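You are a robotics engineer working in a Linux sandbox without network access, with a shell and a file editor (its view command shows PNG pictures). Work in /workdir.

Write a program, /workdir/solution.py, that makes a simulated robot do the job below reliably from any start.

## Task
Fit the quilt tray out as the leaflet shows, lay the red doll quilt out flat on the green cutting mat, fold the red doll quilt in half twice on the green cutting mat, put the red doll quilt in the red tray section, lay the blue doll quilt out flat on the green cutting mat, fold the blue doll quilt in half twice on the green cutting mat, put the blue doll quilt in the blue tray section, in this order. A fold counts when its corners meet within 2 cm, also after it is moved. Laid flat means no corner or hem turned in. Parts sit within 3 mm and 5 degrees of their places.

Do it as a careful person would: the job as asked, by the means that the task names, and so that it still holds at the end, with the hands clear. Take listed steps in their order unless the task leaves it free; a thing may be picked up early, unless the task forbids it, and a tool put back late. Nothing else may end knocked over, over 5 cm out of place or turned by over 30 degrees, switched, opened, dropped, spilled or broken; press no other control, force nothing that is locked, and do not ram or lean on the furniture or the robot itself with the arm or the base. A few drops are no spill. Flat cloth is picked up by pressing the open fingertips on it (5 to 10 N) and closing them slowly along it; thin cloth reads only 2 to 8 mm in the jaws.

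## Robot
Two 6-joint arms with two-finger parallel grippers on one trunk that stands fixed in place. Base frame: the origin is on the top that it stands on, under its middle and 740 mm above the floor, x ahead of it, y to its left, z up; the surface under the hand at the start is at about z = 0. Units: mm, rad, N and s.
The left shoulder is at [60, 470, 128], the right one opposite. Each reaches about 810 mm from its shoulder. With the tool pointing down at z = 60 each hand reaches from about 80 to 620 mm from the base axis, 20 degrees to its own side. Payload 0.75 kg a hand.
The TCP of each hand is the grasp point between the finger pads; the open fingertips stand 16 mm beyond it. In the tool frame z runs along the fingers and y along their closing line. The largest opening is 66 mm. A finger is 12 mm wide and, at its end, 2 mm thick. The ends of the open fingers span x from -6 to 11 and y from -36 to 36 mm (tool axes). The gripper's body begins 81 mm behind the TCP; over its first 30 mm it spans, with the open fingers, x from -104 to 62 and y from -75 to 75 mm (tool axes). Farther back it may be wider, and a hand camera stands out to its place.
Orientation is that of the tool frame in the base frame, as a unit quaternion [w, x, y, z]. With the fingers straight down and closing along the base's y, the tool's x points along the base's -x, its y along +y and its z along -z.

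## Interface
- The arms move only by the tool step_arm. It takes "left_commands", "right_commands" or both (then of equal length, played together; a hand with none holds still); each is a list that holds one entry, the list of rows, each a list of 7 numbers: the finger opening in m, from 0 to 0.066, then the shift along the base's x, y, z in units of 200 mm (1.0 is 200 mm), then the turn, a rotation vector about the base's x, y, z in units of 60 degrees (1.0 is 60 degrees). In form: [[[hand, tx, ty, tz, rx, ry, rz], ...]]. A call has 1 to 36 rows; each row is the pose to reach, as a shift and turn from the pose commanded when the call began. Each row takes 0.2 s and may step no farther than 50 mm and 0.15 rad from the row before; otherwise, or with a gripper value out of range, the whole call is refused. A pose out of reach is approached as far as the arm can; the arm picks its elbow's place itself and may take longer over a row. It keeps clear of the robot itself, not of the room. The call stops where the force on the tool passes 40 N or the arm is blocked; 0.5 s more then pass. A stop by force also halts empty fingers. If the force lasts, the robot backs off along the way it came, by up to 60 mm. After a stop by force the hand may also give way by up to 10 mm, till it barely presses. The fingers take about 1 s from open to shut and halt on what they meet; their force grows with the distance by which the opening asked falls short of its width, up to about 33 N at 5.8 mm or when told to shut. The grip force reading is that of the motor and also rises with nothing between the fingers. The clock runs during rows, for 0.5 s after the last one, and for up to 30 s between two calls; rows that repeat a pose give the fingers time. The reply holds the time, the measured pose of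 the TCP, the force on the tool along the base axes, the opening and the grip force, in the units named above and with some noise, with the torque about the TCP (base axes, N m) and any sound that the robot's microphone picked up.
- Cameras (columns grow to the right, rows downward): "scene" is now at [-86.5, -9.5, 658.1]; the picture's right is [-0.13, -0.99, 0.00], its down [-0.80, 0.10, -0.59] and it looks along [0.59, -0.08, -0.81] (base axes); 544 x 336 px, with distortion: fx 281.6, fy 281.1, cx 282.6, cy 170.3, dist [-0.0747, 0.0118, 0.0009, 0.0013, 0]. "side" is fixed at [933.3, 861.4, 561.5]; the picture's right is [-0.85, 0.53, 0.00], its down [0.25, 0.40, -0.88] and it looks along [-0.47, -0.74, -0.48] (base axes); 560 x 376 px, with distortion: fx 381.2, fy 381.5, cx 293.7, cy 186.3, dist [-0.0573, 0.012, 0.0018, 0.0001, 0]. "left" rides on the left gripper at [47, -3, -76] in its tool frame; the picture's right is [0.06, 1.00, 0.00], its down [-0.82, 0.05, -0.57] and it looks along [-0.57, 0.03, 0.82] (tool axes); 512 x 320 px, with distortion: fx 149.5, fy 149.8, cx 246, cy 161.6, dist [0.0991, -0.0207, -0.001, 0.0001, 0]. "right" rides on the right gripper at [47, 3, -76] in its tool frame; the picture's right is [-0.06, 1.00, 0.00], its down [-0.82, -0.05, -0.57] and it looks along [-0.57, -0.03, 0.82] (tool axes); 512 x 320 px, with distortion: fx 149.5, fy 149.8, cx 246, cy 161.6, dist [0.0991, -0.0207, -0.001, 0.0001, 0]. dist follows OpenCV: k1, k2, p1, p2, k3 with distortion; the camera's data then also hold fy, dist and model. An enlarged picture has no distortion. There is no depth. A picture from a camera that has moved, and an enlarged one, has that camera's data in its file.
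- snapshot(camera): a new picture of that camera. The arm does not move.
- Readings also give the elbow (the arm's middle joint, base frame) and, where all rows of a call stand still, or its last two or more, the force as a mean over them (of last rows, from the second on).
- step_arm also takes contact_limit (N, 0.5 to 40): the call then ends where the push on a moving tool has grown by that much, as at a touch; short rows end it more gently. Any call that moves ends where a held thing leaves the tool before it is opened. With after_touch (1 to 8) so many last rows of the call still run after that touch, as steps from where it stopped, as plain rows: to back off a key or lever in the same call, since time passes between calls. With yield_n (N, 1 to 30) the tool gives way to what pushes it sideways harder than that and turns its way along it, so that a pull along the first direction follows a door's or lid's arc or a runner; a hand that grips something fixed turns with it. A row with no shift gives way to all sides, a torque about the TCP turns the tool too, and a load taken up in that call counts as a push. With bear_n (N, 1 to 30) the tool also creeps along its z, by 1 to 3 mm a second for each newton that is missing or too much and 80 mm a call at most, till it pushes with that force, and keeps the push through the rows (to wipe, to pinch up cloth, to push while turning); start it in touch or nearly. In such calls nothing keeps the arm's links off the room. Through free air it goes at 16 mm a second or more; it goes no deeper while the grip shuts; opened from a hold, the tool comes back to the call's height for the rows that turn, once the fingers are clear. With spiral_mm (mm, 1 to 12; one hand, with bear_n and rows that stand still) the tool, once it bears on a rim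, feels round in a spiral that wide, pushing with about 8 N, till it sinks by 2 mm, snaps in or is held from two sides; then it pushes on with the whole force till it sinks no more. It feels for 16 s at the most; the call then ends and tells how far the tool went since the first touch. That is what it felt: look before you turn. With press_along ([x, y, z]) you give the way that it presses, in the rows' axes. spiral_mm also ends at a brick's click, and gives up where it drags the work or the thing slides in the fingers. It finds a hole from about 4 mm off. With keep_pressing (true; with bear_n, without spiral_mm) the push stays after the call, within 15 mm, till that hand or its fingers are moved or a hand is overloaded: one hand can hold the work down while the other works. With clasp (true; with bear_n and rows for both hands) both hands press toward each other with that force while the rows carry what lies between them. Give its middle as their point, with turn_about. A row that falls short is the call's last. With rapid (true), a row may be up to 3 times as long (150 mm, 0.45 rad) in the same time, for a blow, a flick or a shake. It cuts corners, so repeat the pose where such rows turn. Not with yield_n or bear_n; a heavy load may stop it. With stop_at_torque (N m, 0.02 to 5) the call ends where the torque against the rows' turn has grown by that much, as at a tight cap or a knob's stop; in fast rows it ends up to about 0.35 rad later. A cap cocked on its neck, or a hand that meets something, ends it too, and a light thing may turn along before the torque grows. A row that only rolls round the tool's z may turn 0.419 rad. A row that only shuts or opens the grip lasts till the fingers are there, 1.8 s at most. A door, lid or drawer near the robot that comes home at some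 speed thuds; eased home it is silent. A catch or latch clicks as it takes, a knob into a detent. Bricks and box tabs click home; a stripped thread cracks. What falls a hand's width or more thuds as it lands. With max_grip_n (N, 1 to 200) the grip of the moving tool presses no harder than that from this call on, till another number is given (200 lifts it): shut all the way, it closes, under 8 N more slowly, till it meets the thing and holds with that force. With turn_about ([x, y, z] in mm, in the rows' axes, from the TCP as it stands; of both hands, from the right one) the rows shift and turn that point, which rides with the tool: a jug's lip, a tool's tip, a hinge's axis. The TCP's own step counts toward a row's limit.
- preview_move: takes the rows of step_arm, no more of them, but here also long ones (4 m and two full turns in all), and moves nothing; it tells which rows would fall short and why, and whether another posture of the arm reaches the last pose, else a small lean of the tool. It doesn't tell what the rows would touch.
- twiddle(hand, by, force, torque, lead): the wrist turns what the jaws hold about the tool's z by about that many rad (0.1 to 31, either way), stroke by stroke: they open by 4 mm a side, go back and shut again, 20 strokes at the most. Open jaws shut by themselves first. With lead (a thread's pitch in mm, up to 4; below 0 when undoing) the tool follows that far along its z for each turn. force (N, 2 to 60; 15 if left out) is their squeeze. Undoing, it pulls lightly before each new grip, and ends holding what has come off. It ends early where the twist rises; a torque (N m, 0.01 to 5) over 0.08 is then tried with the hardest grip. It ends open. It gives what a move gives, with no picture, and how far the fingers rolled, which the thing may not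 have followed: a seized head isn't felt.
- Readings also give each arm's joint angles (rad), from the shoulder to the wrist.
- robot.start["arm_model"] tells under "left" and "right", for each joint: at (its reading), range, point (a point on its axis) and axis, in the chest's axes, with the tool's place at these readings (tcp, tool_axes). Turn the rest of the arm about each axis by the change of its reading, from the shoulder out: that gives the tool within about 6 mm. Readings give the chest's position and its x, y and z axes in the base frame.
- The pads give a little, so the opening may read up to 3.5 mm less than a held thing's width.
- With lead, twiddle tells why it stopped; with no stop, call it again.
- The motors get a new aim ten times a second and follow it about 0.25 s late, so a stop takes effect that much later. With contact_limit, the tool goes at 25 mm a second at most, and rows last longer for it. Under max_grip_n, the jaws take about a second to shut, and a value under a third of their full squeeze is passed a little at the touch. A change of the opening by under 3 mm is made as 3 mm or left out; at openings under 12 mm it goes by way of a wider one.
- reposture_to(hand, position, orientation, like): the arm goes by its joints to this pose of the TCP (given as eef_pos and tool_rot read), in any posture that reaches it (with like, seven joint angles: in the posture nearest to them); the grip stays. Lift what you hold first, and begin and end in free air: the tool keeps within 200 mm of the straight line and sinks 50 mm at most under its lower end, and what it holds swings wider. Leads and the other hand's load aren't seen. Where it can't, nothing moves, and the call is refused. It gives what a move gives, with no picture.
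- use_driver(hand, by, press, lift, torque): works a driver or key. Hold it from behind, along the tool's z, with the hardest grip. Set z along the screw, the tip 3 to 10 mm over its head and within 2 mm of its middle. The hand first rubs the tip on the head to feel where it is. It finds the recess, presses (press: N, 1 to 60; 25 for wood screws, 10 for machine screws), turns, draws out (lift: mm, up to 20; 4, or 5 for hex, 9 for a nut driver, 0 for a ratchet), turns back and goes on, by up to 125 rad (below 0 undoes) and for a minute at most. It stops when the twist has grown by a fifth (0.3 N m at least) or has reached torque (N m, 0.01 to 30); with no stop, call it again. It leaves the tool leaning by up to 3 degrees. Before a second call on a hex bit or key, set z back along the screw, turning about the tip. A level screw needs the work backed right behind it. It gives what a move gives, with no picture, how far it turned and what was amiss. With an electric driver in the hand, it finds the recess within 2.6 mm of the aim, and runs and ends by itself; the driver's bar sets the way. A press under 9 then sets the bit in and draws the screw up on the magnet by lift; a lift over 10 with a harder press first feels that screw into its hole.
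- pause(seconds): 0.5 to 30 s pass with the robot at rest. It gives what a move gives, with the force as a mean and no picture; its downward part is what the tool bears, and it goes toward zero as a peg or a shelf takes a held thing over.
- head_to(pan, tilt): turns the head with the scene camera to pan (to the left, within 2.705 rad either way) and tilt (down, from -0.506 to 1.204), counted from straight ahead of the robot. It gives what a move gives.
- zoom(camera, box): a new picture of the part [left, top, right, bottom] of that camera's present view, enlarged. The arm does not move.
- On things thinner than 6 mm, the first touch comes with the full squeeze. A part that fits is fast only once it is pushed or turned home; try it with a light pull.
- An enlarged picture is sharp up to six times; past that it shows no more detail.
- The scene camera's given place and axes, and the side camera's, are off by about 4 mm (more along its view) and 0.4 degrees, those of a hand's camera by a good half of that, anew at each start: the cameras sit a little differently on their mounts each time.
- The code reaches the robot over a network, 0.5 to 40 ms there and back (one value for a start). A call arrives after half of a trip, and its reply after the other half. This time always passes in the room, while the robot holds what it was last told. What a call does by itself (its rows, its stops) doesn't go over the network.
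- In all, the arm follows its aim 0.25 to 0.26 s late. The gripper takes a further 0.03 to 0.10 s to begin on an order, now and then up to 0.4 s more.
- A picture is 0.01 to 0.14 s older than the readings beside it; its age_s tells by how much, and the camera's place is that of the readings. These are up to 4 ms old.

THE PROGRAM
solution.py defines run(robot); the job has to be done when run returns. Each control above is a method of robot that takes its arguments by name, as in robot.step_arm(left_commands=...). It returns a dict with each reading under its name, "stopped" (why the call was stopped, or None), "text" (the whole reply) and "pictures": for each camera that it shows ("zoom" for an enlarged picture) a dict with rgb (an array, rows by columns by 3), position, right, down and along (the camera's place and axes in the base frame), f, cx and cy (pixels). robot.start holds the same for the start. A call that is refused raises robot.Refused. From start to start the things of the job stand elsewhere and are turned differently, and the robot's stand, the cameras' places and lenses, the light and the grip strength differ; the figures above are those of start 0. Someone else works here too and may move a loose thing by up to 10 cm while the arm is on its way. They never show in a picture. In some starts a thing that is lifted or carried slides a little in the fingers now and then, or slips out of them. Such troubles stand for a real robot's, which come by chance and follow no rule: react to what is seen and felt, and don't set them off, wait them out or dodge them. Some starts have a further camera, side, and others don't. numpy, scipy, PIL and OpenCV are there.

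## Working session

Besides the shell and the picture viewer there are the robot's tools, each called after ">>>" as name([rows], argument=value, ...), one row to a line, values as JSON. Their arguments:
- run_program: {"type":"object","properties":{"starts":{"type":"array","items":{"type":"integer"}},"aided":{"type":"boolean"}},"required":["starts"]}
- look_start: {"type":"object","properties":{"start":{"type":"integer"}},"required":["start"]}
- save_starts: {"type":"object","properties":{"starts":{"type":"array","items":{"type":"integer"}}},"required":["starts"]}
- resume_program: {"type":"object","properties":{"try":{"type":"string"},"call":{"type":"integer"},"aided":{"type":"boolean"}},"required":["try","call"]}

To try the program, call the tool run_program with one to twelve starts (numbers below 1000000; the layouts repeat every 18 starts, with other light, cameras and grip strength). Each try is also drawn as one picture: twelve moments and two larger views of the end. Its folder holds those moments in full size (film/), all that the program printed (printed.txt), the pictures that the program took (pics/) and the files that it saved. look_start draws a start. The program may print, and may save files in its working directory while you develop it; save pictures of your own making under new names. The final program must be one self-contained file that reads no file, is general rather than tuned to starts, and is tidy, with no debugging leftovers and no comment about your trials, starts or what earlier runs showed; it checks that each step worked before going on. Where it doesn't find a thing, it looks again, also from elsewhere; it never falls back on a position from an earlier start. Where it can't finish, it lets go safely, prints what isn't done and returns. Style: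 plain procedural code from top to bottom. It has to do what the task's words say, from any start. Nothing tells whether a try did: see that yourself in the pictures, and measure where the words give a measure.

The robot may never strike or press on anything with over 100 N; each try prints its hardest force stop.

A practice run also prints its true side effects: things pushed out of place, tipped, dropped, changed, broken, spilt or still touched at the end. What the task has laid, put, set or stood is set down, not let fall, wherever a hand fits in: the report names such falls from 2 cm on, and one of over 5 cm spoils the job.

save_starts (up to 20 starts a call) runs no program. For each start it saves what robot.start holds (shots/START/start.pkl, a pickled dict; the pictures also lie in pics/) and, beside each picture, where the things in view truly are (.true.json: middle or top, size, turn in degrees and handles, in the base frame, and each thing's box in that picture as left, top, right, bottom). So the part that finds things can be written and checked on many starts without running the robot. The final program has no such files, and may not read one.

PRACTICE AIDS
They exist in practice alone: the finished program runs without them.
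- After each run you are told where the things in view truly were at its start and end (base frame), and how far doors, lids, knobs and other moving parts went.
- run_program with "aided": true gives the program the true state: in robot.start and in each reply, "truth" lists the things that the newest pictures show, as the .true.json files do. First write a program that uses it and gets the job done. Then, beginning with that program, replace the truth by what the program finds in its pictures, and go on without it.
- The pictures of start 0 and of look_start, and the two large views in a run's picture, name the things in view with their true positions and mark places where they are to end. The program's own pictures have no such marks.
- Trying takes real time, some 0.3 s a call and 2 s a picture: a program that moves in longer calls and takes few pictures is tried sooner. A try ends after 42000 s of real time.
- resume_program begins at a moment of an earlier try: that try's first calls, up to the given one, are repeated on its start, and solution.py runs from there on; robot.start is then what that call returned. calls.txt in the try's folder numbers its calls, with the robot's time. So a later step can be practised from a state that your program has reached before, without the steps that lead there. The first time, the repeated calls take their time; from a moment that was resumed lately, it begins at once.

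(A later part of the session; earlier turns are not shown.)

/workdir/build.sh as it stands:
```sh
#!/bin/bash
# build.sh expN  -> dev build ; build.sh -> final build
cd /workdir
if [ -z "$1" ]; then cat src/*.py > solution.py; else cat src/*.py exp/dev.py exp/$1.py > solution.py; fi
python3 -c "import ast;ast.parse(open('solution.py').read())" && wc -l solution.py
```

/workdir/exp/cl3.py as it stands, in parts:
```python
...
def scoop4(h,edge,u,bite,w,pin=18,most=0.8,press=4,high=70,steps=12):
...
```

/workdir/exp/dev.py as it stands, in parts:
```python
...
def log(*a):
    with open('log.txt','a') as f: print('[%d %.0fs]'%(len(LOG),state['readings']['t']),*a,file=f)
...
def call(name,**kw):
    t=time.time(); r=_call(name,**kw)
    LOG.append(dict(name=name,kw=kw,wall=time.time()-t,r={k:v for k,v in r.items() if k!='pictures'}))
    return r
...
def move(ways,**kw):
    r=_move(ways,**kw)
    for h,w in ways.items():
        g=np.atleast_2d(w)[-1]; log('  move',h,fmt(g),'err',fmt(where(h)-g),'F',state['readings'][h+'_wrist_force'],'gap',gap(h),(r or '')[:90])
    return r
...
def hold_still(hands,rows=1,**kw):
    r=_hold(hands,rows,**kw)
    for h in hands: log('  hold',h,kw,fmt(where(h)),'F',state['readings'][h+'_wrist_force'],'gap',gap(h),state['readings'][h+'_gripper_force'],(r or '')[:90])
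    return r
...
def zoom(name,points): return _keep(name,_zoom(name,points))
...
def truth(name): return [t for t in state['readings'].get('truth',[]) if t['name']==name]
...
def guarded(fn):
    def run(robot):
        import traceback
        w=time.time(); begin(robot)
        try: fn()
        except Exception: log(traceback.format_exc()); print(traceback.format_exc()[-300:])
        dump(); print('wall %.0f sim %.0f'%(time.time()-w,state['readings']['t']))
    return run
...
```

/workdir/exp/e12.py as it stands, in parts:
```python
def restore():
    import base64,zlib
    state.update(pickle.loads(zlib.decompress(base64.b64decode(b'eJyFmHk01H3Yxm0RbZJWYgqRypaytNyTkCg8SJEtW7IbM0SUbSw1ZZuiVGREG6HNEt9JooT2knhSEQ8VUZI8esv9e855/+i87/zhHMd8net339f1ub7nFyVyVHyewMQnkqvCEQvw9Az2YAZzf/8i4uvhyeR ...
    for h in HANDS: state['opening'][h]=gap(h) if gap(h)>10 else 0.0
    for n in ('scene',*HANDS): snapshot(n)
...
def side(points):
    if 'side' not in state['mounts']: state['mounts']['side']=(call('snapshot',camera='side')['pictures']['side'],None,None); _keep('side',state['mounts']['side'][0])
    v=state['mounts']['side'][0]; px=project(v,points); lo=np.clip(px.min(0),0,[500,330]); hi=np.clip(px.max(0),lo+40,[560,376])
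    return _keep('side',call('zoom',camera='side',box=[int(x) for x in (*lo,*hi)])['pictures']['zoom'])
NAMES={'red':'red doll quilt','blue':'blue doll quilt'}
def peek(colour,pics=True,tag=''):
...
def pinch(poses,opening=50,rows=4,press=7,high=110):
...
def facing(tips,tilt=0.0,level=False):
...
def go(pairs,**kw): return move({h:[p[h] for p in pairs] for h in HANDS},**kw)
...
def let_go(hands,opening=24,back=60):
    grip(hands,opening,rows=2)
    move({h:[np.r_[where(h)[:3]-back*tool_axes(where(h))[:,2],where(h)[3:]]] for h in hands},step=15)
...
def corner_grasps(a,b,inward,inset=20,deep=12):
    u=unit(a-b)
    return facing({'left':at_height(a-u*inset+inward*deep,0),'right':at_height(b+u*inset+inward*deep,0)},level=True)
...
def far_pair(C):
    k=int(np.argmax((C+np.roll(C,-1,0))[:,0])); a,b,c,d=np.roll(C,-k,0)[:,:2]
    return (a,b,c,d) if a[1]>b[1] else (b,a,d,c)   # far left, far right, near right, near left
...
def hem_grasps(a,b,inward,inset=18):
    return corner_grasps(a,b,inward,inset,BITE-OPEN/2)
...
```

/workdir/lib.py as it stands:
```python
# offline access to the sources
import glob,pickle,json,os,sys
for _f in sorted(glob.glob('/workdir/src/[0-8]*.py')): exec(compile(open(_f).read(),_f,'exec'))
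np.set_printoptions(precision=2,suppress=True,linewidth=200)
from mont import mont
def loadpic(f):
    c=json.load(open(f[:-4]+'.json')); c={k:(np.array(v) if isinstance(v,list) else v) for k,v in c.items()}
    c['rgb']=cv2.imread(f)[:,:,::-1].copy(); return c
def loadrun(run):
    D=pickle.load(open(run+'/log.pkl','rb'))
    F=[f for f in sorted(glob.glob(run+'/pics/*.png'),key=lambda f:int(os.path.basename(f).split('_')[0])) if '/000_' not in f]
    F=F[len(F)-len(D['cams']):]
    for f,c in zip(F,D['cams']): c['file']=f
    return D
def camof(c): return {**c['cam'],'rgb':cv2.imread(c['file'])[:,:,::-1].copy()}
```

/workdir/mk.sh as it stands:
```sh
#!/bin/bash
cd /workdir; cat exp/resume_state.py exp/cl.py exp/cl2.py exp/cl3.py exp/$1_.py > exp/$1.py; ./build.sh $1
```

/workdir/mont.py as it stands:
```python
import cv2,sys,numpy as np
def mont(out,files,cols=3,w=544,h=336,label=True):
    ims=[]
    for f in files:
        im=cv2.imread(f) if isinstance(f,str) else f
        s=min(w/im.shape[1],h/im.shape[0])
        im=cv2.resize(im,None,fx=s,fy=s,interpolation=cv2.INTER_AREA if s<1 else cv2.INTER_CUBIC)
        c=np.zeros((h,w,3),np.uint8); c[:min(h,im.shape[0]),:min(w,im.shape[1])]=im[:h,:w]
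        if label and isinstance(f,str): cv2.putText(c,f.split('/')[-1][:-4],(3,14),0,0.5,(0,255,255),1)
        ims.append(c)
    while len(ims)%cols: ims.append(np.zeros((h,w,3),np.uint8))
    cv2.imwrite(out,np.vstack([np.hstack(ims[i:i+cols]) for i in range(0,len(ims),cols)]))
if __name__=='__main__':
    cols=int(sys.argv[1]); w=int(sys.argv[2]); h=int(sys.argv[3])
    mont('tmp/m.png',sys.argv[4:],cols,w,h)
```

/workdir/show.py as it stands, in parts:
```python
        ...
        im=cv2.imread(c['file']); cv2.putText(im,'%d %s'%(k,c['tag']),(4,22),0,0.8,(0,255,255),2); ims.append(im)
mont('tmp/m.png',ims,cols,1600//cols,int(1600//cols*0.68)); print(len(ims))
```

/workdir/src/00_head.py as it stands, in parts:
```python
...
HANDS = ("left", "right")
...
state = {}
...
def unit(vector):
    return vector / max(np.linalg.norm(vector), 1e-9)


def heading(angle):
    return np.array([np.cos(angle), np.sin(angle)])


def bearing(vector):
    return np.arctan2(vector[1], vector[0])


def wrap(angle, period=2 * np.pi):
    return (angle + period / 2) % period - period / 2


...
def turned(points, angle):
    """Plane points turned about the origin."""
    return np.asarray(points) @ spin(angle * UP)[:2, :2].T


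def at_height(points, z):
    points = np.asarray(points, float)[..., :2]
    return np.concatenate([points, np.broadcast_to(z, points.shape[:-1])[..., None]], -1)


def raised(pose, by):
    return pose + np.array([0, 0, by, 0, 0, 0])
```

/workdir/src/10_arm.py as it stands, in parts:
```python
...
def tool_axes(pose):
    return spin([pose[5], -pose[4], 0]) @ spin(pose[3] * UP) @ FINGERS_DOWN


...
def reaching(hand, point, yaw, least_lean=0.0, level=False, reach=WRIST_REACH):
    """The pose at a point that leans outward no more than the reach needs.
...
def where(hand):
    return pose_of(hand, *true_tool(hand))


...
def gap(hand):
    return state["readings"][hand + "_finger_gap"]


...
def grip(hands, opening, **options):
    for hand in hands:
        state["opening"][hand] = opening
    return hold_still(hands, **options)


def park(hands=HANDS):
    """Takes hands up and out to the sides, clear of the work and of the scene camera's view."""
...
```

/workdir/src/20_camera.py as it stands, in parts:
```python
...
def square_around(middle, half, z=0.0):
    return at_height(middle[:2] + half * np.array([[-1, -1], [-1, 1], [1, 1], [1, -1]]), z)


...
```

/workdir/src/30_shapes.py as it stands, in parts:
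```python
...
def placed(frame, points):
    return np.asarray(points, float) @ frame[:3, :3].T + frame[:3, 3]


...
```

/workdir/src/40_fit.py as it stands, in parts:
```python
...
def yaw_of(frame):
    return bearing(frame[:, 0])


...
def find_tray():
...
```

>>> resume_program(try="runs/016_start0", call=159, aided=true)

```text
start 0: the program ran to its end; ended at 291 s after 23 calls; force stops 0; side effects: none; picture: runs/022_start0/film.png
truly, at the start (base frame, mm): oak quilt tray middle [379.0, -368.0, 25.0], turned -87.0 degrees; tray divider middle [290.0, -195.0, 36.0], turned 0.0 degrees; cedar block middle [420.0, -195.0, 24.0], turned 0.0 degrees; lavender block middle [480.0, -195.0, 24.0], turned 0.0 degrees; cedar block middle [540.0, -195.0, 24.0], turned 0.0 degrees; red doll quilt middle [298.0, 268.0, 20.0], its own corners [[296.0, 264.0, 3.0], [377.0, 326.0, 10.0], [418.0, 199.0, 22.0], [221.0, 178.0, 3.0]], 35% lying open; green cutting mat top [380.0, 0.0, 0.0], turned -90.0 degrees; red tray section top [275.0, -373.0, 6.0], turned -87.0 degrees; blue doll quilt middle [548.0, 261.0, 22.0], its own corners [[460.0, 265.0, 3.0], [576.0, 327.0, 3.0], [668.0, 245.0, 9.0], [546.0, 264.0, 74.0]], 28% lying open; blue tray section top [483.0, -362.0, 6.0], turned -87.0 degrees; fittings holder middle [375.0, -195.0, 10.0], turned -90.0 degrees
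truly, at the end (base frame, mm): oak quilt tray middle [379.0, -368.0, 25.0], turned -87.0 degrees; tray divider middle [290.0, -195.0, 36.0], turned 0.0 degrees; cedar block middle [420.0, -195.0, 24.0], turned 0.0 degrees; lavender block middle [480.0, -195.0, 24.0], turned 0.0 degrees; cedar block middle [540.0, -195.0, 24.0], turned 0.0 degrees; red doll quilt middle [290.0, -53.0, 18.0], its own corners [[219.0, -100.0, 3.0], [213.0, -100.0, 24.0], [215.0, -121.0, 14.0], [213.0, -116.0, 11.0]], 25% lying open; green cutting mat top [380.0, 0.0, 0.0], turned -90.0 degrees; red tray section top [275.0, -373.0, 6.0], turned -87.0 degrees; blue doll quilt middle [548.0, 261.0, 22.0], its own corners [[460.0, 265.0, 3.0], [576.0, 327.0, 3.0], [668.0, 245.0, 9.0], [546.0, 264.0, 74.0]], 28% lying open; blue tray section top [483.0, -362.0, 6.0], turned -87.0 degrees; fittings holder middle [375.0, -195.0, 10.0], turned -90.0 degrees
wall 282 sim 291
```

```bash
cd /workdir; for r in 020 021 022; do grep 'PEEK hang\|REL\|outer\|closed\|stopped\|Error' runs/${r}_start0/log.txt | cut -c1-170; echo; done; cat > shows.py <<'E'
# shows.py names lo cols run1 run2 ... : one montage over several runs
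import sys
from lib import *
names=sys.argv[1].split(','); lo=int(sys.argv[2]); cols=int(sys.argv[3]); ims=[]
for run in sys.argv[4:]:
    D=loadrun(run)
    for k,c in enumerate(D['cams']):
        if k>=lo and (c['name'] in names or c['name']+':'+str(c['tag']) in names):
            im=cv2.imread(c['file']); cv2.putText(im,'%s %d %s'%(run[5:],k,c['tag']),(4,22),0,0.8,(0,255,255),2); ims.append(im)
mont('tmp/m.png',ims,cols,1600//cols,int(1600//cols*0.68)); print(len(ims))
E
python3 shows.py side 6 4 runs/020_start0 runs/021_start0 runs/022_start0
```

```text
[6 263s] REL start along [ -2.7   2.8 -15.7] across [-12.4  -6.7  -3.7] len 145 SPREAD 19
[9 270s]   outer [-17.5   0.6]
[11 274s]   closed gap 8.8 outer [38.4  9.9] [-1.6, 4.6, 5.9] None
[13 274s] REL pinched along [ -1.8   2.3 -17.3] across [-11.6  -6.7  -5.4] len 141 SPREAD 20
[16 278s] PEEK hang [[234, -15, 60], [233, -41, 102], [232, -34, 76], [224, -24, 69]] sides [49.4 26.9 14.6 16.2] open 0.1 top 222.0 {}
[18 282s] REL down along [  3.7   2.5 -17.8] across [-2.   9.1  7.3] len 140 SPREAD 23
[20 283s] REL open along [  3.7   3.6 -16.7] across [-2.1  9.3  7.8] len 144 SPREAD 23
[23 284s] REL back along [  3.7   3.6 -16.7] across [-2.1  9.3  7.7] len 145 SPREAD 23

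[6 263s] REL start along [ -2.7   2.8 -15.7] across [-12.4  -6.7  -3.7] len 145 SPREAD 19
[9 271s]   outer [-15.9  -0.3]
[11 274s]   closed gap 12.1 outer [29.7  4.1] [-0.1, -3.4, 2.0] stopped in row 12 (right hand): the held thing left the tool; the commanded pose is now the measured one
[14 275s] REL pinched along [ -8.2   5.  -12.1] across [-7.9 -9.5  0.8] len 138 SPREAD 20
[17 278s] PEEK hang [[223, -102, 3], [248, -104, 44], [222, -107, 28], [221, -83, 16]] sides [48.1 30.7 26.9 23.1] open 0.22 top 73.0 {}
[19 283s] REL down along [ 1.5 19.2 -1.3] across [12.  15.5 34.2] len 147 SPREAD 34
[21 284s] REL open along [16.7 23.4  2.2] across [ 6.7 12.1 12.3] len 151 SPREAD 26
[24 285s] REL back along [19.2 22.9  0.5] across [ 5.6 13.2  7.6] len 150 SPREAD 26

[6 263s] REL start along [ -2.7   2.8 -15.7] across [-12.4  -6.7  -3.7] len 145 SPREAD 19
[10 274s]   closed right (249.7 -90.4 4.3 | 37.7 0.3 -0.4) gap 9.5 [2.1, 0.1, 6.1] None
[13 274s] REL pinched along [ 0.1  4.7 -9.9] across [-1.   2.6 13.8] len 135 SPREAD 18
[16 278s] PEEK hang [[229, -80, 228], [239, -82, 267], [229, -90, 246], [226, -86, 246]] sides [40.3 24.6  5.  19.2] open 0.14 top 273.0 {}
[18 284s] REL down along [ 8.3 10.8  2.5] across [-5.6 -0.5  1.9] len 129 SPREAD 11
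[20 289s] REL open along [14.  19.4 -2.8] across [-3.   0.2 -5.7] len 138 SPREAD 23
[23 291s] REL back along [16.9 21.4  1.2] across [-2.6  0.4 -5.9] len 138 SPREAD 21

11
```

View /workdir/tmp/m.png

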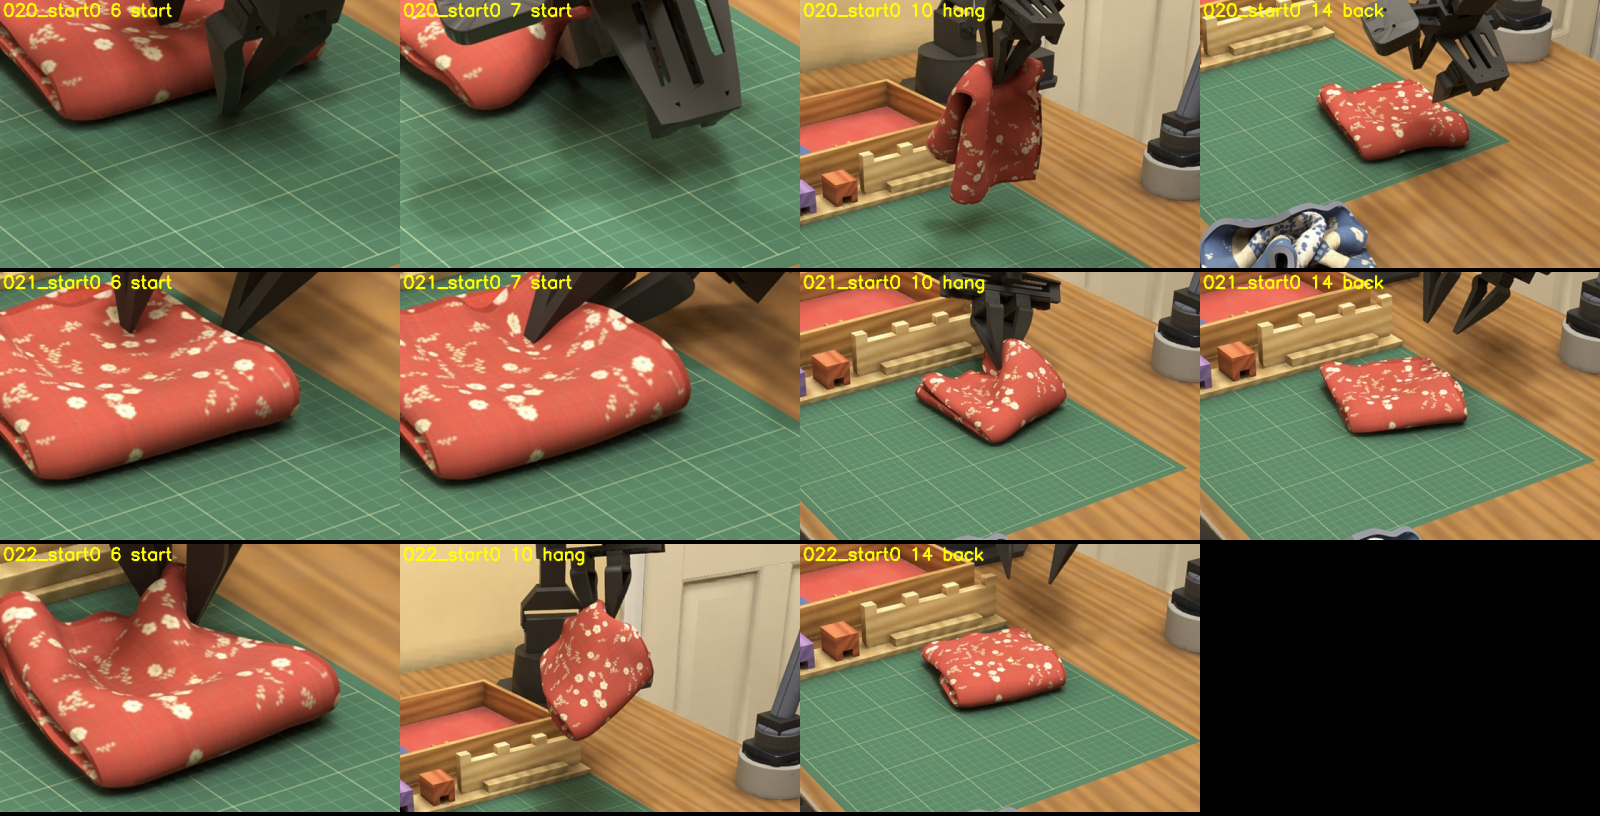

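```bash
cd /workdir; grep 'PEEK' runs/015_start0/log.txt | tail -4 | cut -c1-150;  grep 'PEEK\|closed' runs/016_start0/log.txt | cut -c1-150; python3 shows.py side 3 4 runs/016_start0
```

```text
[74 287s] PEEK stow over [[230.0, -122.0, 3.0], [173.0, -294.0, 76.0], [206.0, -363.0, 198.0], [189.0, -243.0, 34.0]] [244.0, -251.0, 105.0] 238.0
[77 290s] PEEK stow down [[241.0, -131.0, 3.0], [162.0, -289.0, 54.0], [212.0, -440.0, 10.0], [186.0, -237.0, 22.0]] [245.0, -282.0, 47.0] 82.0
[80 292s] PEEK stow open [[242.0, -132.0, 3.0], [163.0, -293.0, 55.0], [213.0, -441.0, 9.0], [186.0, -238.0, 22.0]] [244.0, -280.0, 44.0] 82.0
[84 296s] PEEK stowed [[242.0, -132.0, 3.0], [163.0, -293.0, 55.0], [213.0, -441.0, 9.0], [186.0, -238.0, 22.0]] [244.0, -280.0, 44.0] 82.0
[6 243s] PEEK start [[227, -118, 3], [246, 178, 3], [239, 180, 10], [215, -114, 7]] sides [296.6  10.1 295.   13.3] open 0.51 top 18.0 {}
[12 250s]   closed left (298.0 172.0 4.9 | -2.8 -1.8 -24.2) want [296.  152.7] gap 17.2 [-1.4, 1.2, -0.4] stopped in row 5 (left hand): the force on t
[17 253s] PEEK fold2 mid [[227, -111, 3], [245, 61, 124], [236, 51, 131], [215, -106, 7]] sides [211.1  15.2 201.2  13.6] open 0.35 top 134.0 {}
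[20 256s] PEEK fold2 held [[227, -110, 3], [229, -95, 23], [222, -108, 27], [215, -105, 8]] sides [25.1 15.3 20.5 13.9] open 0.26 top 56.0 {}
[23 257s] PEEK fold2 open [[226, -109, 3], [225, -93, 22], [220, -111, 20], [215, -105, 7]] sides [24.9 18.8 15.2 12.4] open 0.27 top 42.0 {}
[27 263s] PEEK fold2 [[226, -109, 3], [224, -93, 21], [219, -111, 14], [214, -105, 7]] sides [24.2 19.9 10.5 13.3] open 0.27 top 40.0 {}
[36 273s]   closed right (284.0 -88.2 9.1 | -5.8 3.0 30.0) want [277.3 -89.5] gap 5.1 [-3.4, -9.6, 23.5] None
[40 273s] PEEK stow pinched [[231, -100, 3], [232, -85, 27], [232, -100, 32], [225, -98, 22]] sides [28.3 15.8 12.4 20. ] open 0.26 top 42.0 {}
[43 275s] PEEK stow lifted [[219, -104, 3], [228, -74, 80], [226, -84, 89], [219, -87, 71]] sides [83.1 13.6 19.5 70.1] open 0.25 top 89.0 {}
[46 279s] PEEK stow over [[180.0, -407.0, 59.0], [205.0, -338.0, 223.0], [206.0, -352.0, 238.0], [201.0, -360.0, 224.0]] [256.0, -332.0, 137.0] 238.0
[49 283s] PEEK stow down [[201.0, -436.0, 9.0], [212.0, -419.0, 44.0], [211.0, -432.0, 47.0], [218.0, -441.0, 29.0]] [267.0, -369.0, 20.0] 49.0
[52 284s] PEEK stow open [[201.0, -436.0, 9.0], [215.0, -412.0, 52.0], [211.0, -438.0, 52.0], [219.0, -448.0, 34.0]] [268.0, -369.0, 21.0] 55.0
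[56 288s] PEEK stowed [[201.0, -436.0, 9.0], [209.0, -429.0, 33.0], [214.0, -448.0, 37.0], [224.0, -459.0, 28.0]] [269.0, -371.0, 20.0] 46.0
16
```

```bash
cd /workdir && grep 'PEEK' runs/015_start0/log.txt | cut -c1-150 | head -8; cat >> exp/cl3.py <<'E'
def fold1(C,tag='',short=28,tilt=0.45,height=0.42,shift=9):
    a,b,c,d=far_pair(C); inward=unit(c+d-a-b)
    G=hem_grasps(a,b,inward); pinch(G,OPEN,2)
    u=unit(d-c); T={'left':d-u*(19-shift)-inward*short,'right':c+u*(19+shift)-inward*short}
    way=[]
    for t in np.linspace(0.25,np.pi,12):
        f=(1-np.cos(t))/2
        way.append(facing({h:at_height(G[h][:2]*(1-f)+T[h]*f,18+np.sin(t)*height*np.linalg.norm(G[h][:2]-T[h])) for h in HANDS},tilt*f))
    go(way,step=20,rest=1); peek('red',False,tag='fold1 held'+tag)
    let_go(HANDS); park(); return peek('red',tag='fold1'+tag)
def fold2r(C,short=26,height=0.42,bite=24,along=50):
    o=np.argsort(C[:,1]); R=C[o[:2],:2].mean(0); L=C[o[2:],:2].mean(0); u=unit(L-R); n=turned(u,-np.pi/2)
    h='right'; G=scoop4(h,R+n*along,u,bite,38,pin=11,most=0.45,steps=8); p=G[:2]; t_=L+n*along-u*short; yaw=G[3]
    way=[]
    for t in np.linspace(0.25,np.pi,12):
        f=(1-np.cos(t))/2; q=reaching(h,at_height(p*(1-f)+t_*f,18+12*f+np.sin(t)*height*np.linalg.norm(p-t_)),yaw,reach=590)
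        if f<0.3: q[4:]=u*0.45*(1-f/0.3)
        way.append(q)
    move({h:way[:5]},step=20); peek('red',tag='fold2 mid')
    move({h:way[5:]},step=20,rest=1); peek('red',tag='fold2 held')
    grip([h],34); peek('red',tag='fold2 open')
    now=where(h); move({h:[reaching(h,now[:3]+[*(u*15),20],yaw,reach=590),reaching(h,now[:3]+[*(u*15),70],yaw,reach=590)]},step=12)
    park()
def packr(tag,pics=True):
    C=peek('red',pics,tag); q=truth(NAMES['red'])[0]; B=np.array(q['corners'])[:,:2]+state['off']
    o=np.argsort(B[:,1]); F=B[o[:2]].mean(0); R=B[o[2:]].mean(0); u=unit(R-F); n=turned(u,-np.pi/2); rel(C,u,n,tag)
    return F,u,n,C
def rel(C,u,n,tag):
    o=state.setdefault('order',np.argsort(C[:,2])); d=C[o,:2]-C[o[0],:2]
    log('REL',tag,'along',(d@u)[1:],'across',(d@n)[1:],'SPREAD %.0f'%max(np.linalg.norm(a-b) for a in d for b in d))
def stowr(F,u,n,bite=46,along=0):
    find_tray(); T=state['tray']; mid=placed(T,[-104,0,0])[:2]; log('section',mid); h='right'
    G=scoop4(h,F+n*along,u,bite,62); yaw=G[3]; packr('pinched',False)
    move({h:[np.r_[G[:2]+u*s,z,yaw,u*l] for s,z,l in ((0,40,0.8),(15,100,0.5),(20,150,0.4),(20,215,0.4))]},step=20,rest=1); peek('red',tag='hang')
    v=heading(yaw_of(T)+np.pi/2); yaw+=wrap(bearing(v)-bearing(u)); p=mid-v*(74-bite)+heading(yaw_of(T))*along
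    def pk(tag):
        state['tag']=tag; zoom('scene',square_around(mid,150)); side(square_around(mid,150,40)); q=truth(NAMES['red'])
        if q: C=np.array(q[0]['own_corners']); log('PEEK',tag,C.tolist(),q[0]['centre'],q[0]['top_z']); rel(C,v,turned(v,-np.pi/2),tag)
    move({h:np.r_[p+v*70,215,yaw,v*0.3]},step=25,rest=2); pk('over')
    move({h:[np.r_[p+v*s,z,yaw,v*l] for s,z,l in ((70,135,0.3),(55,110,0.4),(25,75,0.45),(5,45,0.45),(0,28,0.45))]},step=15,rest=1); pk('down')
    grip([h],38); pk('open')
    move({h:[np.r_[where(h)[:3]-70*tool_axes(where(h))[:,2],where(h)[3:]]]},step=15); park(); pk('stowed')
E
cat > exp/e15_.py <<'E'
def main():
    restore(); C=peek('red',False,'flat'); C=fold1(C); fold2r(C); F,u,n,C=packr('fold2'); stowr(F,u,n)
run=guarded(main)
E
./mk.sh e15; grep -n '^ *1[01][0-9] ' runs/015_start0/calls.txt | head -3; head -3 runs/015_start0/calls.txt | cut -c1-100
```

```text
[6 175s] PEEK start [[397, -131, 5], [398, 167, 3], [208, 171, 17], [179, -122, 10]] sides [298.  190.6 294.5 218.2] open 0.77 top 21.0 {}
[16 200s] PEEK hang [[495, -115, 318], [504, 171, 319], [557, 169, 50], [526, -126, 51]] sides [286.1 274.2 296.6 269. ] open 0.2 top 323.0 {}
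[21 206s] PEEK laid [[233, -117, 22], [241, 179, 17], [508, 165, 3], [492, -132, 3]] sides [296.2 267.7 297.4 260.1] open 0.98 top 22.0 {}
[26 214s] PEEK released [[217, -117, 3], [232, 179, 4], [508, 165, 3], [492, -132, 3]] sides [296.4 276.4 297.4 275.4] open 1.0 top 7.0 {}
[35 234s] PEEK fold1 held [[228, -118, 3], [248, 179, 3], [253, 182, 21], [234, -112, 25]] sides [297.7  18.9 294.6  23.6] open 0.48 top 27.0 {}
[40 243s] PEEK fold1 [[227, -118, 3], [246, 178, 3], [239, 180, 10], [215, -114, 7]] sides [296.6  10.1 295.   13.3] open 0.51 top 18.0 {}
[48 252s] PEEK fold2 mid [[226, -104, 3], [249, 191, 5], [236, 93, 137], [215, -100, 7]] sides [295.9 164.9 233.6  12.4] open 0.43 top 141.0 {}
[51 255s] PEEK fold2 held [[226, -104, 3], [188, 39, 3], [241, -128, 26], [214, -100, 7]] sides [148.  176.7  43.3  13.3] open 0.33 top 44.0 {}
1366 solution.py
100:100 175.1 s zoom
101:101 175.1 s snapshot
102:102 175.2 s zoom
1 2.0 s step_arm
2 2.0 s snapshot
3 2.0 s zoom
```

```bash
cd /workdir && sed -n 118,124p runs/015_start0/calls.txt
```

```text
118 207.4 s step_arm
119 208.9 s step_arm
120 214.1 s step_arm
121 214.1 s zoom
122 214.1 s zoom
123 218.0 s step_arm
124 219.2 s step_arm
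```

>>> resume_program(try="runs/015_start0", call=120, aided=true)

```text
start 0: the program ran to its end; ended at 293 s after 64 calls; force stops 1, the hardest at 49 N; side effects: none; picture: runs/023_start0/film.png
truly, at the start (base frame, mm): oak quilt tray middle [379.0, -368.0, 25.0], turned -87.0 degrees; tray divider middle [290.0, -195.0, 36.0], turned 0.0 degrees; cedar block middle [420.0, -195.0, 24.0], turned 0.0 degrees; lavender block middle [480.0, -195.0, 24.0], turned 0.0 degrees; cedar block middle [540.0, -195.0, 24.0], turned 0.0 degrees; red doll quilt middle [298.0, 268.0, 20.0], its own corners [[296.0, 264.0, 3.0], [377.0, 326.0, 10.0], [418.0, 199.0, 22.0], [221.0, 178.0, 3.0]], 35% lying open; green cutting mat top [380.0, 0.0, 0.0], turned -90.0 degrees; red tray section top [275.0, -373.0, 6.0], turned -87.0 degrees; blue doll quilt middle [548.0, 261.0, 22.0], its own corners [[460.0, 265.0, 3.0], [576.0, 327.0, 3.0], [668.0, 245.0, 9.0], [546.0, 264.0, 74.0]], 28% lying open; blue tray section top [483.0, -362.0, 6.0], turned -87.0 degrees; fittings holder middle [375.0, -195.0, 10.0], turned -90.0 degrees
truly, at the end (base frame, mm): oak quilt tray middle [379.0, -368.0, 25.0], turned -87.0 degrees; tray divider middle [291.0, -201.0, 36.0], turned 0.0 degrees; cedar block middle [420.0, -195.0, 24.0], turned 0.0 degrees; lavender block middle [480.0, -195.0, 24.0], turned 0.0 degrees; cedar block middle [540.0, -195.0, 24.0], turned 0.0 degrees; red doll quilt middle [283.0, -260.0, 36.0], its own corners [[277.0, -372.0, 9.0], [175.0, -157.0, 4.0], [419.0, -152.0, 10.0], [273.0, -338.0, 11.0]], 55% lying open; green cutting mat top [380.0, 0.0, 0.0], turned -90.0 degrees; red tray section top [275.0, -373.0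, 6.0], turned -87.0 degrees; blue doll quilt middle [548.0, 261.0, 22.0], its own corners [[460.0, 265.0, 3.0], [576.0, 327.0, 3.0], [668.0, 245.0, 9.0], [546.0, 264.0, 74.0]], 28% lying open; blue tray section top [483.0, -362.0, 6.0], turned -87.0 degrees; fittings holder middle [375.0, -195.0, 10.0], turned -90.0 degrees
wall 537 sim 292
```

```bash
cd /workdir; grep 'PEEK\|REL\|outer\|closed\|stopped\|Error' runs/023_start0/log.txt | cut -c1-150; python3 shows.py side 3 5 runs/023_start0
```

```text
[4 214s] PEEK flat [[217, -117, 3], [232, 179, 4], [508, 165, 3], [492, -132, 3]] sides [296.4 276.4 297.4 275.4] open 1.0 top 7.0 {}
[8 227s]   closed left (507.0 145.7 2.7 | -93.3 0.5 -0.2) gap 7.8 [2.0, -1.7, 9.9] None
[10 235s]   closed right (491.3 -110.3 0.7 | 87.0 0.6 0.5) gap 2.7 [-2.4, -0.7, 10.0] None
[11 236s]   move left (259.7 167.2 18.0 | -92.9 25.8 -1.3) err (237.4 -17.8 29.7 | 0.1 -25.5 2.0) F [-9.1, 7.7, -0.1] gap 0.0 stopped in row 4 (left h
[11 236s]   move right (246.7 -90.9 18.0 | 87.1 25.8 -1.3) err (237.6 -26.8 26.6 | -0.5 -25.8 0.9) F [-9.0, -8.0, -0.6] gap 2.7 stopped in row 4 (left
[12 236s] PEEK fold1 held [[222, -119, 3], [244, 177, 4], [521, 150, 3], [479, -131, 51]] sides [296.8 278.3 288.1 261.7] open 1.0 top 51.0 {}
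[18 243s] PEEK fold1 [[222, -119, 3], [245, 177, 4], [522, 150, 3], [497, -142, 7]] sides [296.9 278.3 293.1 276. ] open 1.0 top 8.0 {}
[21 250s]   outer [-10.6   4.7]
[23 253s]   closed gap 0.0 outer [17.2  7.2] [-4.0, -5.0, 0.6] None
[27 255s] PEEK fold2 mid [[222, -119, 3], [245, 177, 4], [522, 150, 3], [497, -142, 7]] sides [296.9 278.3 293.1 276. ] open 1.0 top 8.0 {}
[30 258s] PEEK fold2 held [[222, -119, 3], [245, 177, 4], [522, 150, 3], [497, -142, 7]] sides [296.9 278.3 293.1 276. ] open 1.0 top 8.0 {}
[33 259s] PEEK fold2 open [[222, -119, 3], [245, 177, 4], [522, 150, 3], [497, -142, 7]] sides [296.9 278.3 293.1 276. ] open 1.0 top 8.0 {}
[37 266s] PEEK fold2 [[222, -119, 3], [245, 177, 4], [522, 150, 3], [497, -142, 7]] sides [296.9 278.3 293.1 276. ] open 1.0 top 8.0 {}
[37 266s] REL fold2 along [292.5 296.9  -0.5] across [277.1  -1.2 276. ] SPREAD 407
[43 273s]   outer [-17.7  -2.1]
[45 276s]   closed gap 19.7 outer [32.1 20.6] [1.6, 0.4, 2.3] stopped in row 11 (right hand): the force on the tool passed its limit at 49 N (the read
[48 277s] PEEK pinched [[232, -118, 22], [245, 177, 4], [522, 150, 3], [488, -144, 7]] sides [295.8 278.3 296.  257.8] open 0.96 top 34.0 {}
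[48 277s] REL pinched along [290.2 295.1  -5.6] across [267.8 -10.5 257.3] SPREAD 403
[51 280s] PEEK hang [[347, -137, 131], [239, 83, 4], [501, 70, 3], [331, -115, 97]] sides [276.  262.3 268.3  43.5] open 0.52 top 216.0 {}
[54 283s] PEEK over [[250.0, -385.0, 126.0], [170.0, -150.0, 3.0], [421.0, -144.0, 6.0], [255.0, -351.0, 96.0]] [282.0, -245.0, 91.0] 227.0
[54 283s] REL over along [229.6 239.6  33.6] across [186.  -64.9   7.2] SPREAD 296
[57 287s] PEEK down [[279.0, -371.0, 10.0], [175.0, -157.0, 4.0], [419.0, -152.0, 9.0], [274.0, -341.0, 11.0]] [283.0, -261.0, 37.0] 71.0
[57 287s] REL down along [209.7 220.2  30.3] across [153.6 -90.2  -3.1] SPREAD 260
[60 288s] PEEK open [[277.0, -372.0, 9.0], [175.0, -157.0, 4.0], [419.0, -152.0, 10.0], [273.0, -338.0, 11.0]] [283.0, -260.0, 36.0] 73.0
[60 288s] REL open along [210.5 221.1  34.2] across [155.7 -88.1  -1.8] SPREAD 262
[64 292s] PEEK stowed [[277.0, -372.0, 9.0], [175.0, -157.0, 4.0], [419.0, -152.0, 10.0], [273.0, -338.0, 11.0]] [283.0, -260.0, 36.0] 73.0
[64 292s] REL stowed along [210.5 221.1  34.2] across [155.7 -88.1  -1.8] SPREAD 262
15
```

```bash
cd /workdir; cat > exp/e16_.py <<'E'
def trial(C,bite,w,still,press,tag,inset=18):
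    a,b,c,d=far_pair(C); u=unit(c+d-a-b); G=corner_grasps(a,b,u,inset,bite-w/2); state['tag']=tag
    for h in HANDS: state['opening'][h]=w
    move({h:[raised(where(h),max(0,50-where(h)[2])),raised(G[h],50),raised(G[h],25)] for h in HANDS})
    move({h:raised(G[h],9) for h in HANDS},step=12,rest=1)
    for h in HANDS:
        hold_still([h],6,bear_n=press,press_along=[0,0,-1])
        n=int(w/6)
        rows=[[w*(1-f)/1000,*(still*u*f*w/2/200),0,0,0,0] for f in np.linspace(0,1,n+1)[1:]]
        r=call('step_arm',**{h+'_commands':[rows+[rows[-1]]]}); state['opening'][h]=0
        if r['stopped']: hold_still([h],1)
    g0=[gap(h) for h in HANDS]; side(square_around(where('left'),35,0).tolist()+square_around(where('left'),35,35).tolist())
    P={h:where(h) for h in HANDS}
    s=move({h:raised(P[h],45) for h in HANDS},step=12,rest=1); g1=[gap(h) for h in HANDS]
    side(square_around(where('left'),35,15).tolist()+square_around(where('left'),35,75).tolist())
    C1=peek('red',False,tag); a1,b1,_,_=far_pair(C1); z=[C1[np.argmin(np.linalg.norm(C1[:,:2]-p,axis=1))]-where(h)[:3] for p,h in ((a1,'left'),(b1,'right'))]
    move({h:raised(P[h],8) for h in HANDS},step=12); let_go(HANDS,back=40)
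    C2=peek('red',False,tag); a2,b2,_,_=far_pair(C2); side(square_around(a2,45,0).tolist()+square_around(a2,45,25).tolist())
    log('TRIAL',tag,'gap',g0,g1,'corner-tip',z[0],z[1],'moved',a2-a,b2-b,'top',truth(NAMES['red'])[0]['top_z'])
    return C2
def main():
    restore(); C=peek('red',False,'flat')
    for bite,w,still,press in ((27,38,1,5),(22,33,1,5),(27,38,0,5),(33,44,1,5),(16,30,1,5),(22,33,0,8)):
        C=trial(C,bite,w,still,press,'b%d s%d p%d'%(bite,still,press))
run=guarded(main)
E
./mk.sh e16
```

```text
1388 solution.py
```

>>> resume_program(try="runs/015_start0", call=120, aided=true)

```text
start 0: the program ran to its end; ended at 316 s after 95 calls; force stops 0; side effects: none; picture: runs/024_start0/film.png
truly, at the start (base frame, mm): oak quilt tray middle [379.0, -368.0, 25.0], turned -87.0 degrees; tray divider middle [290.0, -195.0, 36.0], turned 0.0 degrees; cedar block middle [420.0, -195.0, 24.0], turned 0.0 degrees; lavender block middle [480.0, -195.0, 24.0], turned 0.0 degrees; cedar block middle [540.0, -195.0, 24.0], turned 0.0 degrees; red doll quilt middle [298.0, 268.0, 20.0], its own corners [[296.0, 264.0, 3.0], [377.0, 326.0, 10.0], [418.0, 199.0, 22.0], [221.0, 178.0, 3.0]], 35% lying open; green cutting mat top [380.0, 0.0, 0.0], turned -90.0 degrees; red tray section top [275.0, -373.0, 6.0], turned -87.0 degrees; blue doll quilt middle [548.0, 261.0, 22.0], its own corners [[460.0, 265.0, 3.0], [576.0, 327.0, 3.0], [668.0, 245.0, 9.0], [546.0, 264.0, 74.0]], 28% lying open; blue tray section top [483.0, -362.0, 6.0], turned -87.0 degrees; fittings holder middle [375.0, -195.0, 10.0], turned -90.0 degrees
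truly, at the end (base frame, mm): oak quilt tray middle [379.0, -368.0, 25.0], turned -87.0 degrees; tray divider middle [290.0, -195.0, 36.0], turned 0.0 degrees; cedar block middle [420.0, -195.0, 24.0], turned 0.0 degrees; lavender block middle [480.0, -195.0, 24.0], turned 0.0 degrees; cedar block middle [540.0, -195.0, 24.0], turned 0.0 degrees; red doll quilt middle [413.0, 18.0, 3.0], its own corners [[266.0, -117.0, 3.0], [292.0, 179.0, 4.0], [561.0, 154.0, 8.0], [540.0, -136.0, 3.0]], 100% lying open; green cutting mat top [380.0, 0.0, 0.0], turned -90.0 degrees; red tray section top [275.0, -373.0, 6.0], turned -87.0 degrees; blue doll quilt middle [548.0, 261.0, 22.0], its own corners [[460.0, 265.0, 3.0], [576.0, 327.0, 3.0], [668.0, 245.0, 9.0], [546.0, 264.0, 74.0]], 28% lying open; blue tray section top [483.0, -362.0, 6.0], turned -87.0 degrees; fittings holder middle [375.0, -195.0, 10.0], turned -90.0 degrees; quilt tray leaflet middle [690.0, -50.0, 133.0], turned -90.0 degrees
wall 810 sim 316
```

```bash
cd /workdir; grep 'TRIAL\|stopped\|Error' runs/024_start0/log.txt | cut -c1-190; python3 shows.py side 5 6 runs/024_start0
```

```text
[20 231s] TRIAL b27 s1 p5 gap [5.3, 5.4] [5.3, 5.3] corner-tip [ 2.5 17.5  3.3] [ -3.5 -10.8   5.3] moved [ 3. -4.] [5. 1.] top 7.0
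[35 245s] TRIAL b22 s1 p5 gap [5.3, 3.7] [4.9, 3.7] corner-tip [ 0.6 13.2  9.9] [ -4.  -16.4   3.8] moved [ 0. -1.] [6. 1.] top 12.0
[50 266s] TRIAL b27 s0 p5 gap [2.7, 6.1] [2.7, 5.3] corner-tip [ 1.7 15.   9.6] [ -3.3 -17.6   3.5] moved [21. -2.] [13. -1.] top 11.0
[65 281s] TRIAL b33 s1 p5 gap [6.5, 6.1] [5.4, 3.7] corner-tip [ 1.6 13.5 13.1] [ -4.8 -18.2   2.7] moved [ 7. -2.] [ 0. -2.] top 9.0
[80 296s] TRIAL b16 s1 p5 gap [6.5, 2.6] [3.2, 2.6] corner-tip [ 3.  13.4  1.5] [ -6.1 -19.7   9.1] moved [ 2. -2.] [ 3. -2.] top 8.0
[95 316s] TRIAL b22 s0 p8 gap [6.6, 2.6] [2.6, 2.4] corner-tip [ 2.6 13.8 -1.6] [-4.7 -5.7 20. ] moved [18.  1.] [19.  0.] top 8.0
18
```

View /workdir/tmp/m.png

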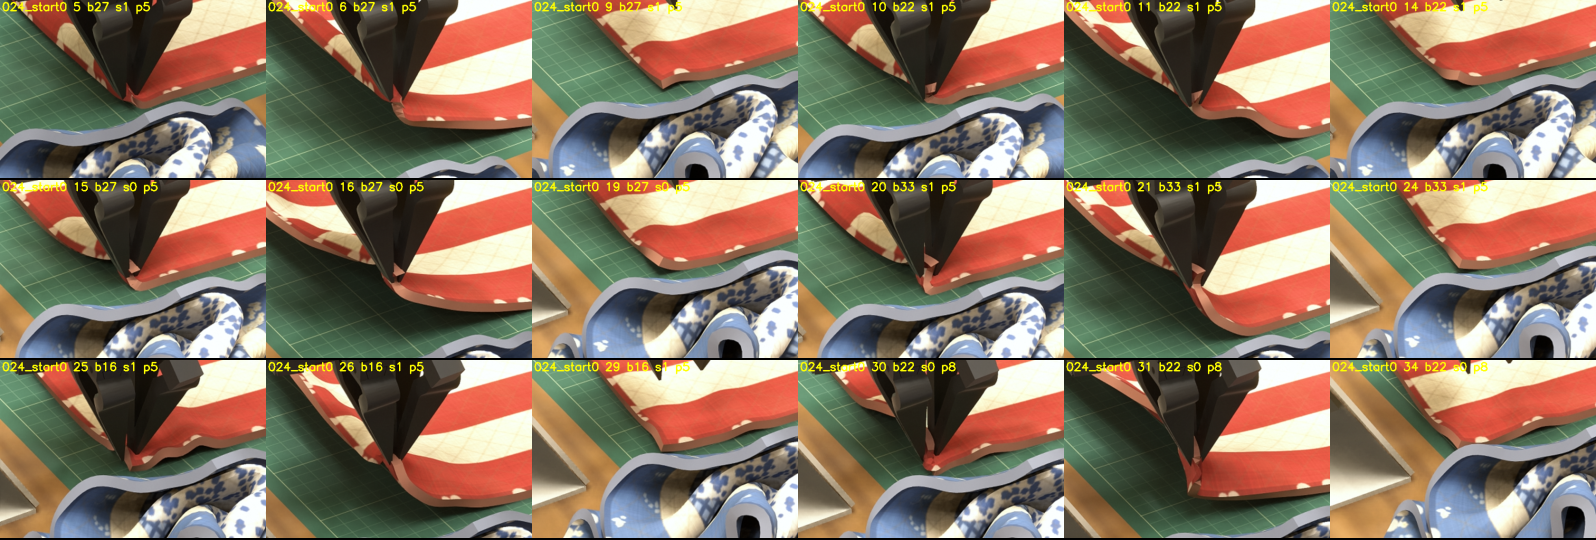

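```bash
cd /workdir; cat >> exp/cl3.py <<'E'
BITE=26; OPEN=38
def hem_pinch(a,b,u,inset=20,bite=BITE,w=OPEN,press=5):
    G=corner_grasps(a,b,u,inset,bite-w/2)
    for h in HANDS: state['opening'][h]=w
    move({h:[raised(where(h),max(0,80-where(h)[2])),raised(G[h],80),raised(G[h],30)] for h in HANDS})
    move({h:raised(G[h],9) for h in HANDS},step=12,rest=1)
    for h in HANDS: hold_still([h],6,bear_n=press,press_along=[0,0,-1])
    rows=[[w*(1-f)/1000,*(u*f*w/2/200),0,0,0,0] for f in np.linspace(0,1,7)[1:]]
    r=call('step_arm',**{h+'_commands':[rows+[rows[-1]]] for h in HANDS})
    for h in HANDS: state['opening'][h]=0
    if r['stopped']: hold_still(HANDS,1)
    log('  closed',[gap(h) for h in HANDS],r['stopped'])
    return corner_grasps(a,b,u,inset,bite)
ARC=((0.03,0.09),(0.12,0.22),(0.3,0.35),(0.5,0.39),(0.7,0.33),(0.88,0.19),(0.97,0.08),(1,0))
def fold1(C,tag='',short=BITE,tilt=0.45,shift=9):
    a,b,c,d=far_pair(C); inward=unit(c+d-a-b)
    G=hem_pinch(a,b,inward)
    def way(c,d):
        u=unit(d-c); T={'left':d-u*(21-shift)-inward*short,'right':c+u*(21+shift)-inward*short}
        return [facing({h:at_height(G[h][:2]*(1-f)+T[h]*f,18*f+z*np.linalg.norm(G[h][:2]-T[h])) for h in HANDS},tilt*f) for f,z in ARC]
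    go(way(c,d)[:5],step=20); C=peek('red',False,tag='fold1 mid'); c,d=[C[np.argmin(np.linalg.norm(C-np.r_[p,0],axis=1)),:2] for p in (c,d)]
    go(way(c,d)[5:],step=20,rest=1); peek('red',False,tag='fold1 held'+tag)
    let_go(HANDS); park(); return peek('red',tag='fold1'+tag)
def fold2r(C,short=28,bite=26,along=50):
    o=np.argsort(C[:,1]); R=C[o[:2],:2].mean(0); L=C[o[2:],:2].mean(0); u=unit(L-R); n=turned(u,-np.pi/2)
    h='right'; G=scoop4(h,R+n*along,u,bite,40,pin=11,most=0.45,steps=8); p=G[:2]; yaw=G[3]
    def way(L):
        t_=L+n*along-u*short; out=[]
        for f,z in ARC:
            q=reaching(h,at_height(p*(1-f)+t_*f,8+24*f+z*np.linalg.norm(p-t_)),yaw,reach=590)
            if f<0.3: q[4:]=u*0.45*(1-f/0.3)
            out.append(q)
        return out
    move({h:way(L)[:5]},step=20); C=peek('red',tag='fold2 mid'); L=C[o[2:],:2].mean(0)
    move({h:way(L)[5:]},step=20,rest=1); peek('red',tag='fold2 held')
    grip([h],34); peek('red',tag='fold2 open')
    now=where(h); move({h:[reaching(h,now[:3]+[*(u*15),20],yaw,reach=590),reaching(h,now[:3]+[*(u*15),70],yaw,reach=590)]},step=12)
    park()
E
./mk.sh e15
```

```text
1404 solution.py
```

>>> resume_program(try="runs/015_start0", call=120, aided=true)

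```text
start 0: the program ran to its end; ended at 292 s after 64 calls; force stops 0; side effects: none; picture: runs/025_start0/film.png
truly, at the start (base frame, mm): oak quilt tray middle [379.0, -368.0, 25.0], turned -87.0 degrees; tray divider middle [290.0, -195.0, 36.0], turned 0.0 degrees; cedar block middle [420.0, -195.0, 24.0], turned 0.0 degrees; lavender block middle [480.0, -195.0, 24.0], turned 0.0 degrees; cedar block middle [540.0, -195.0, 24.0], turned 0.0 degrees; red doll quilt middle [298.0, 268.0, 20.0], its own corners [[296.0, 264.0, 3.0], [377.0, 326.0, 10.0], [418.0, 199.0, 22.0], [221.0, 178.0, 3.0]], 35% lying open; green cutting mat top [380.0, 0.0, 0.0], turned -90.0 degrees; red tray section top [275.0, -373.0, 6.0], turned -87.0 degrees; blue doll quilt middle [548.0, 261.0, 22.0], its own corners [[460.0, 265.0, 3.0], [576.0, 327.0, 3.0], [668.0, 245.0, 9.0], [546.0, 264.0, 74.0]], 28% lying open; blue tray section top [483.0, -362.0, 6.0], turned -87.0 degrees; fittings holder middle [375.0, -195.0, 10.0], turned -90.0 degrees
truly, at the end (base frame, mm): oak quilt tray middle [379.0, -368.0, 25.0], turned -87.0 degrees; tray divider middle [291.0, -190.0, 36.0], turned 0.0 degrees; cedar block middle [420.0, -195.0, 24.0], turned 0.0 degrees; lavender block middle [480.0, -195.0, 24.0], turned 0.0 degrees; cedar block middle [540.0, -195.0, 24.0], turned 0.0 degrees; red doll quilt middle [268.0, -365.0, 26.0], its own corners [[209.0, -298.0, 34.0], [249.0, -355.0, 8.0], [240.0, -345.0, 11.0], [219.0, -323.0, 9.0]], 24% lying open; green cutting mat top [380.0, 0.0, 0.0], turned -90.0 degrees; red tray section top [275.0, -373.0, 6.0], turned -87.0 degrees; blue doll quilt middle [548.0, 261.0, 22.0], its own corners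 [[460.0, 265.0, 3.0], [576.0, 327.0, 3.0], [668.0, 245.0, 9.0], [546.0, 264.0, 74.0]], 28% lying open; blue tray section top [483.0, -362.0, 6.0], turned -87.0 degrees; fittings holder middle [375.0, -195.0, 10.0], turned -90.0 degrees
wall 599 sim 292
```

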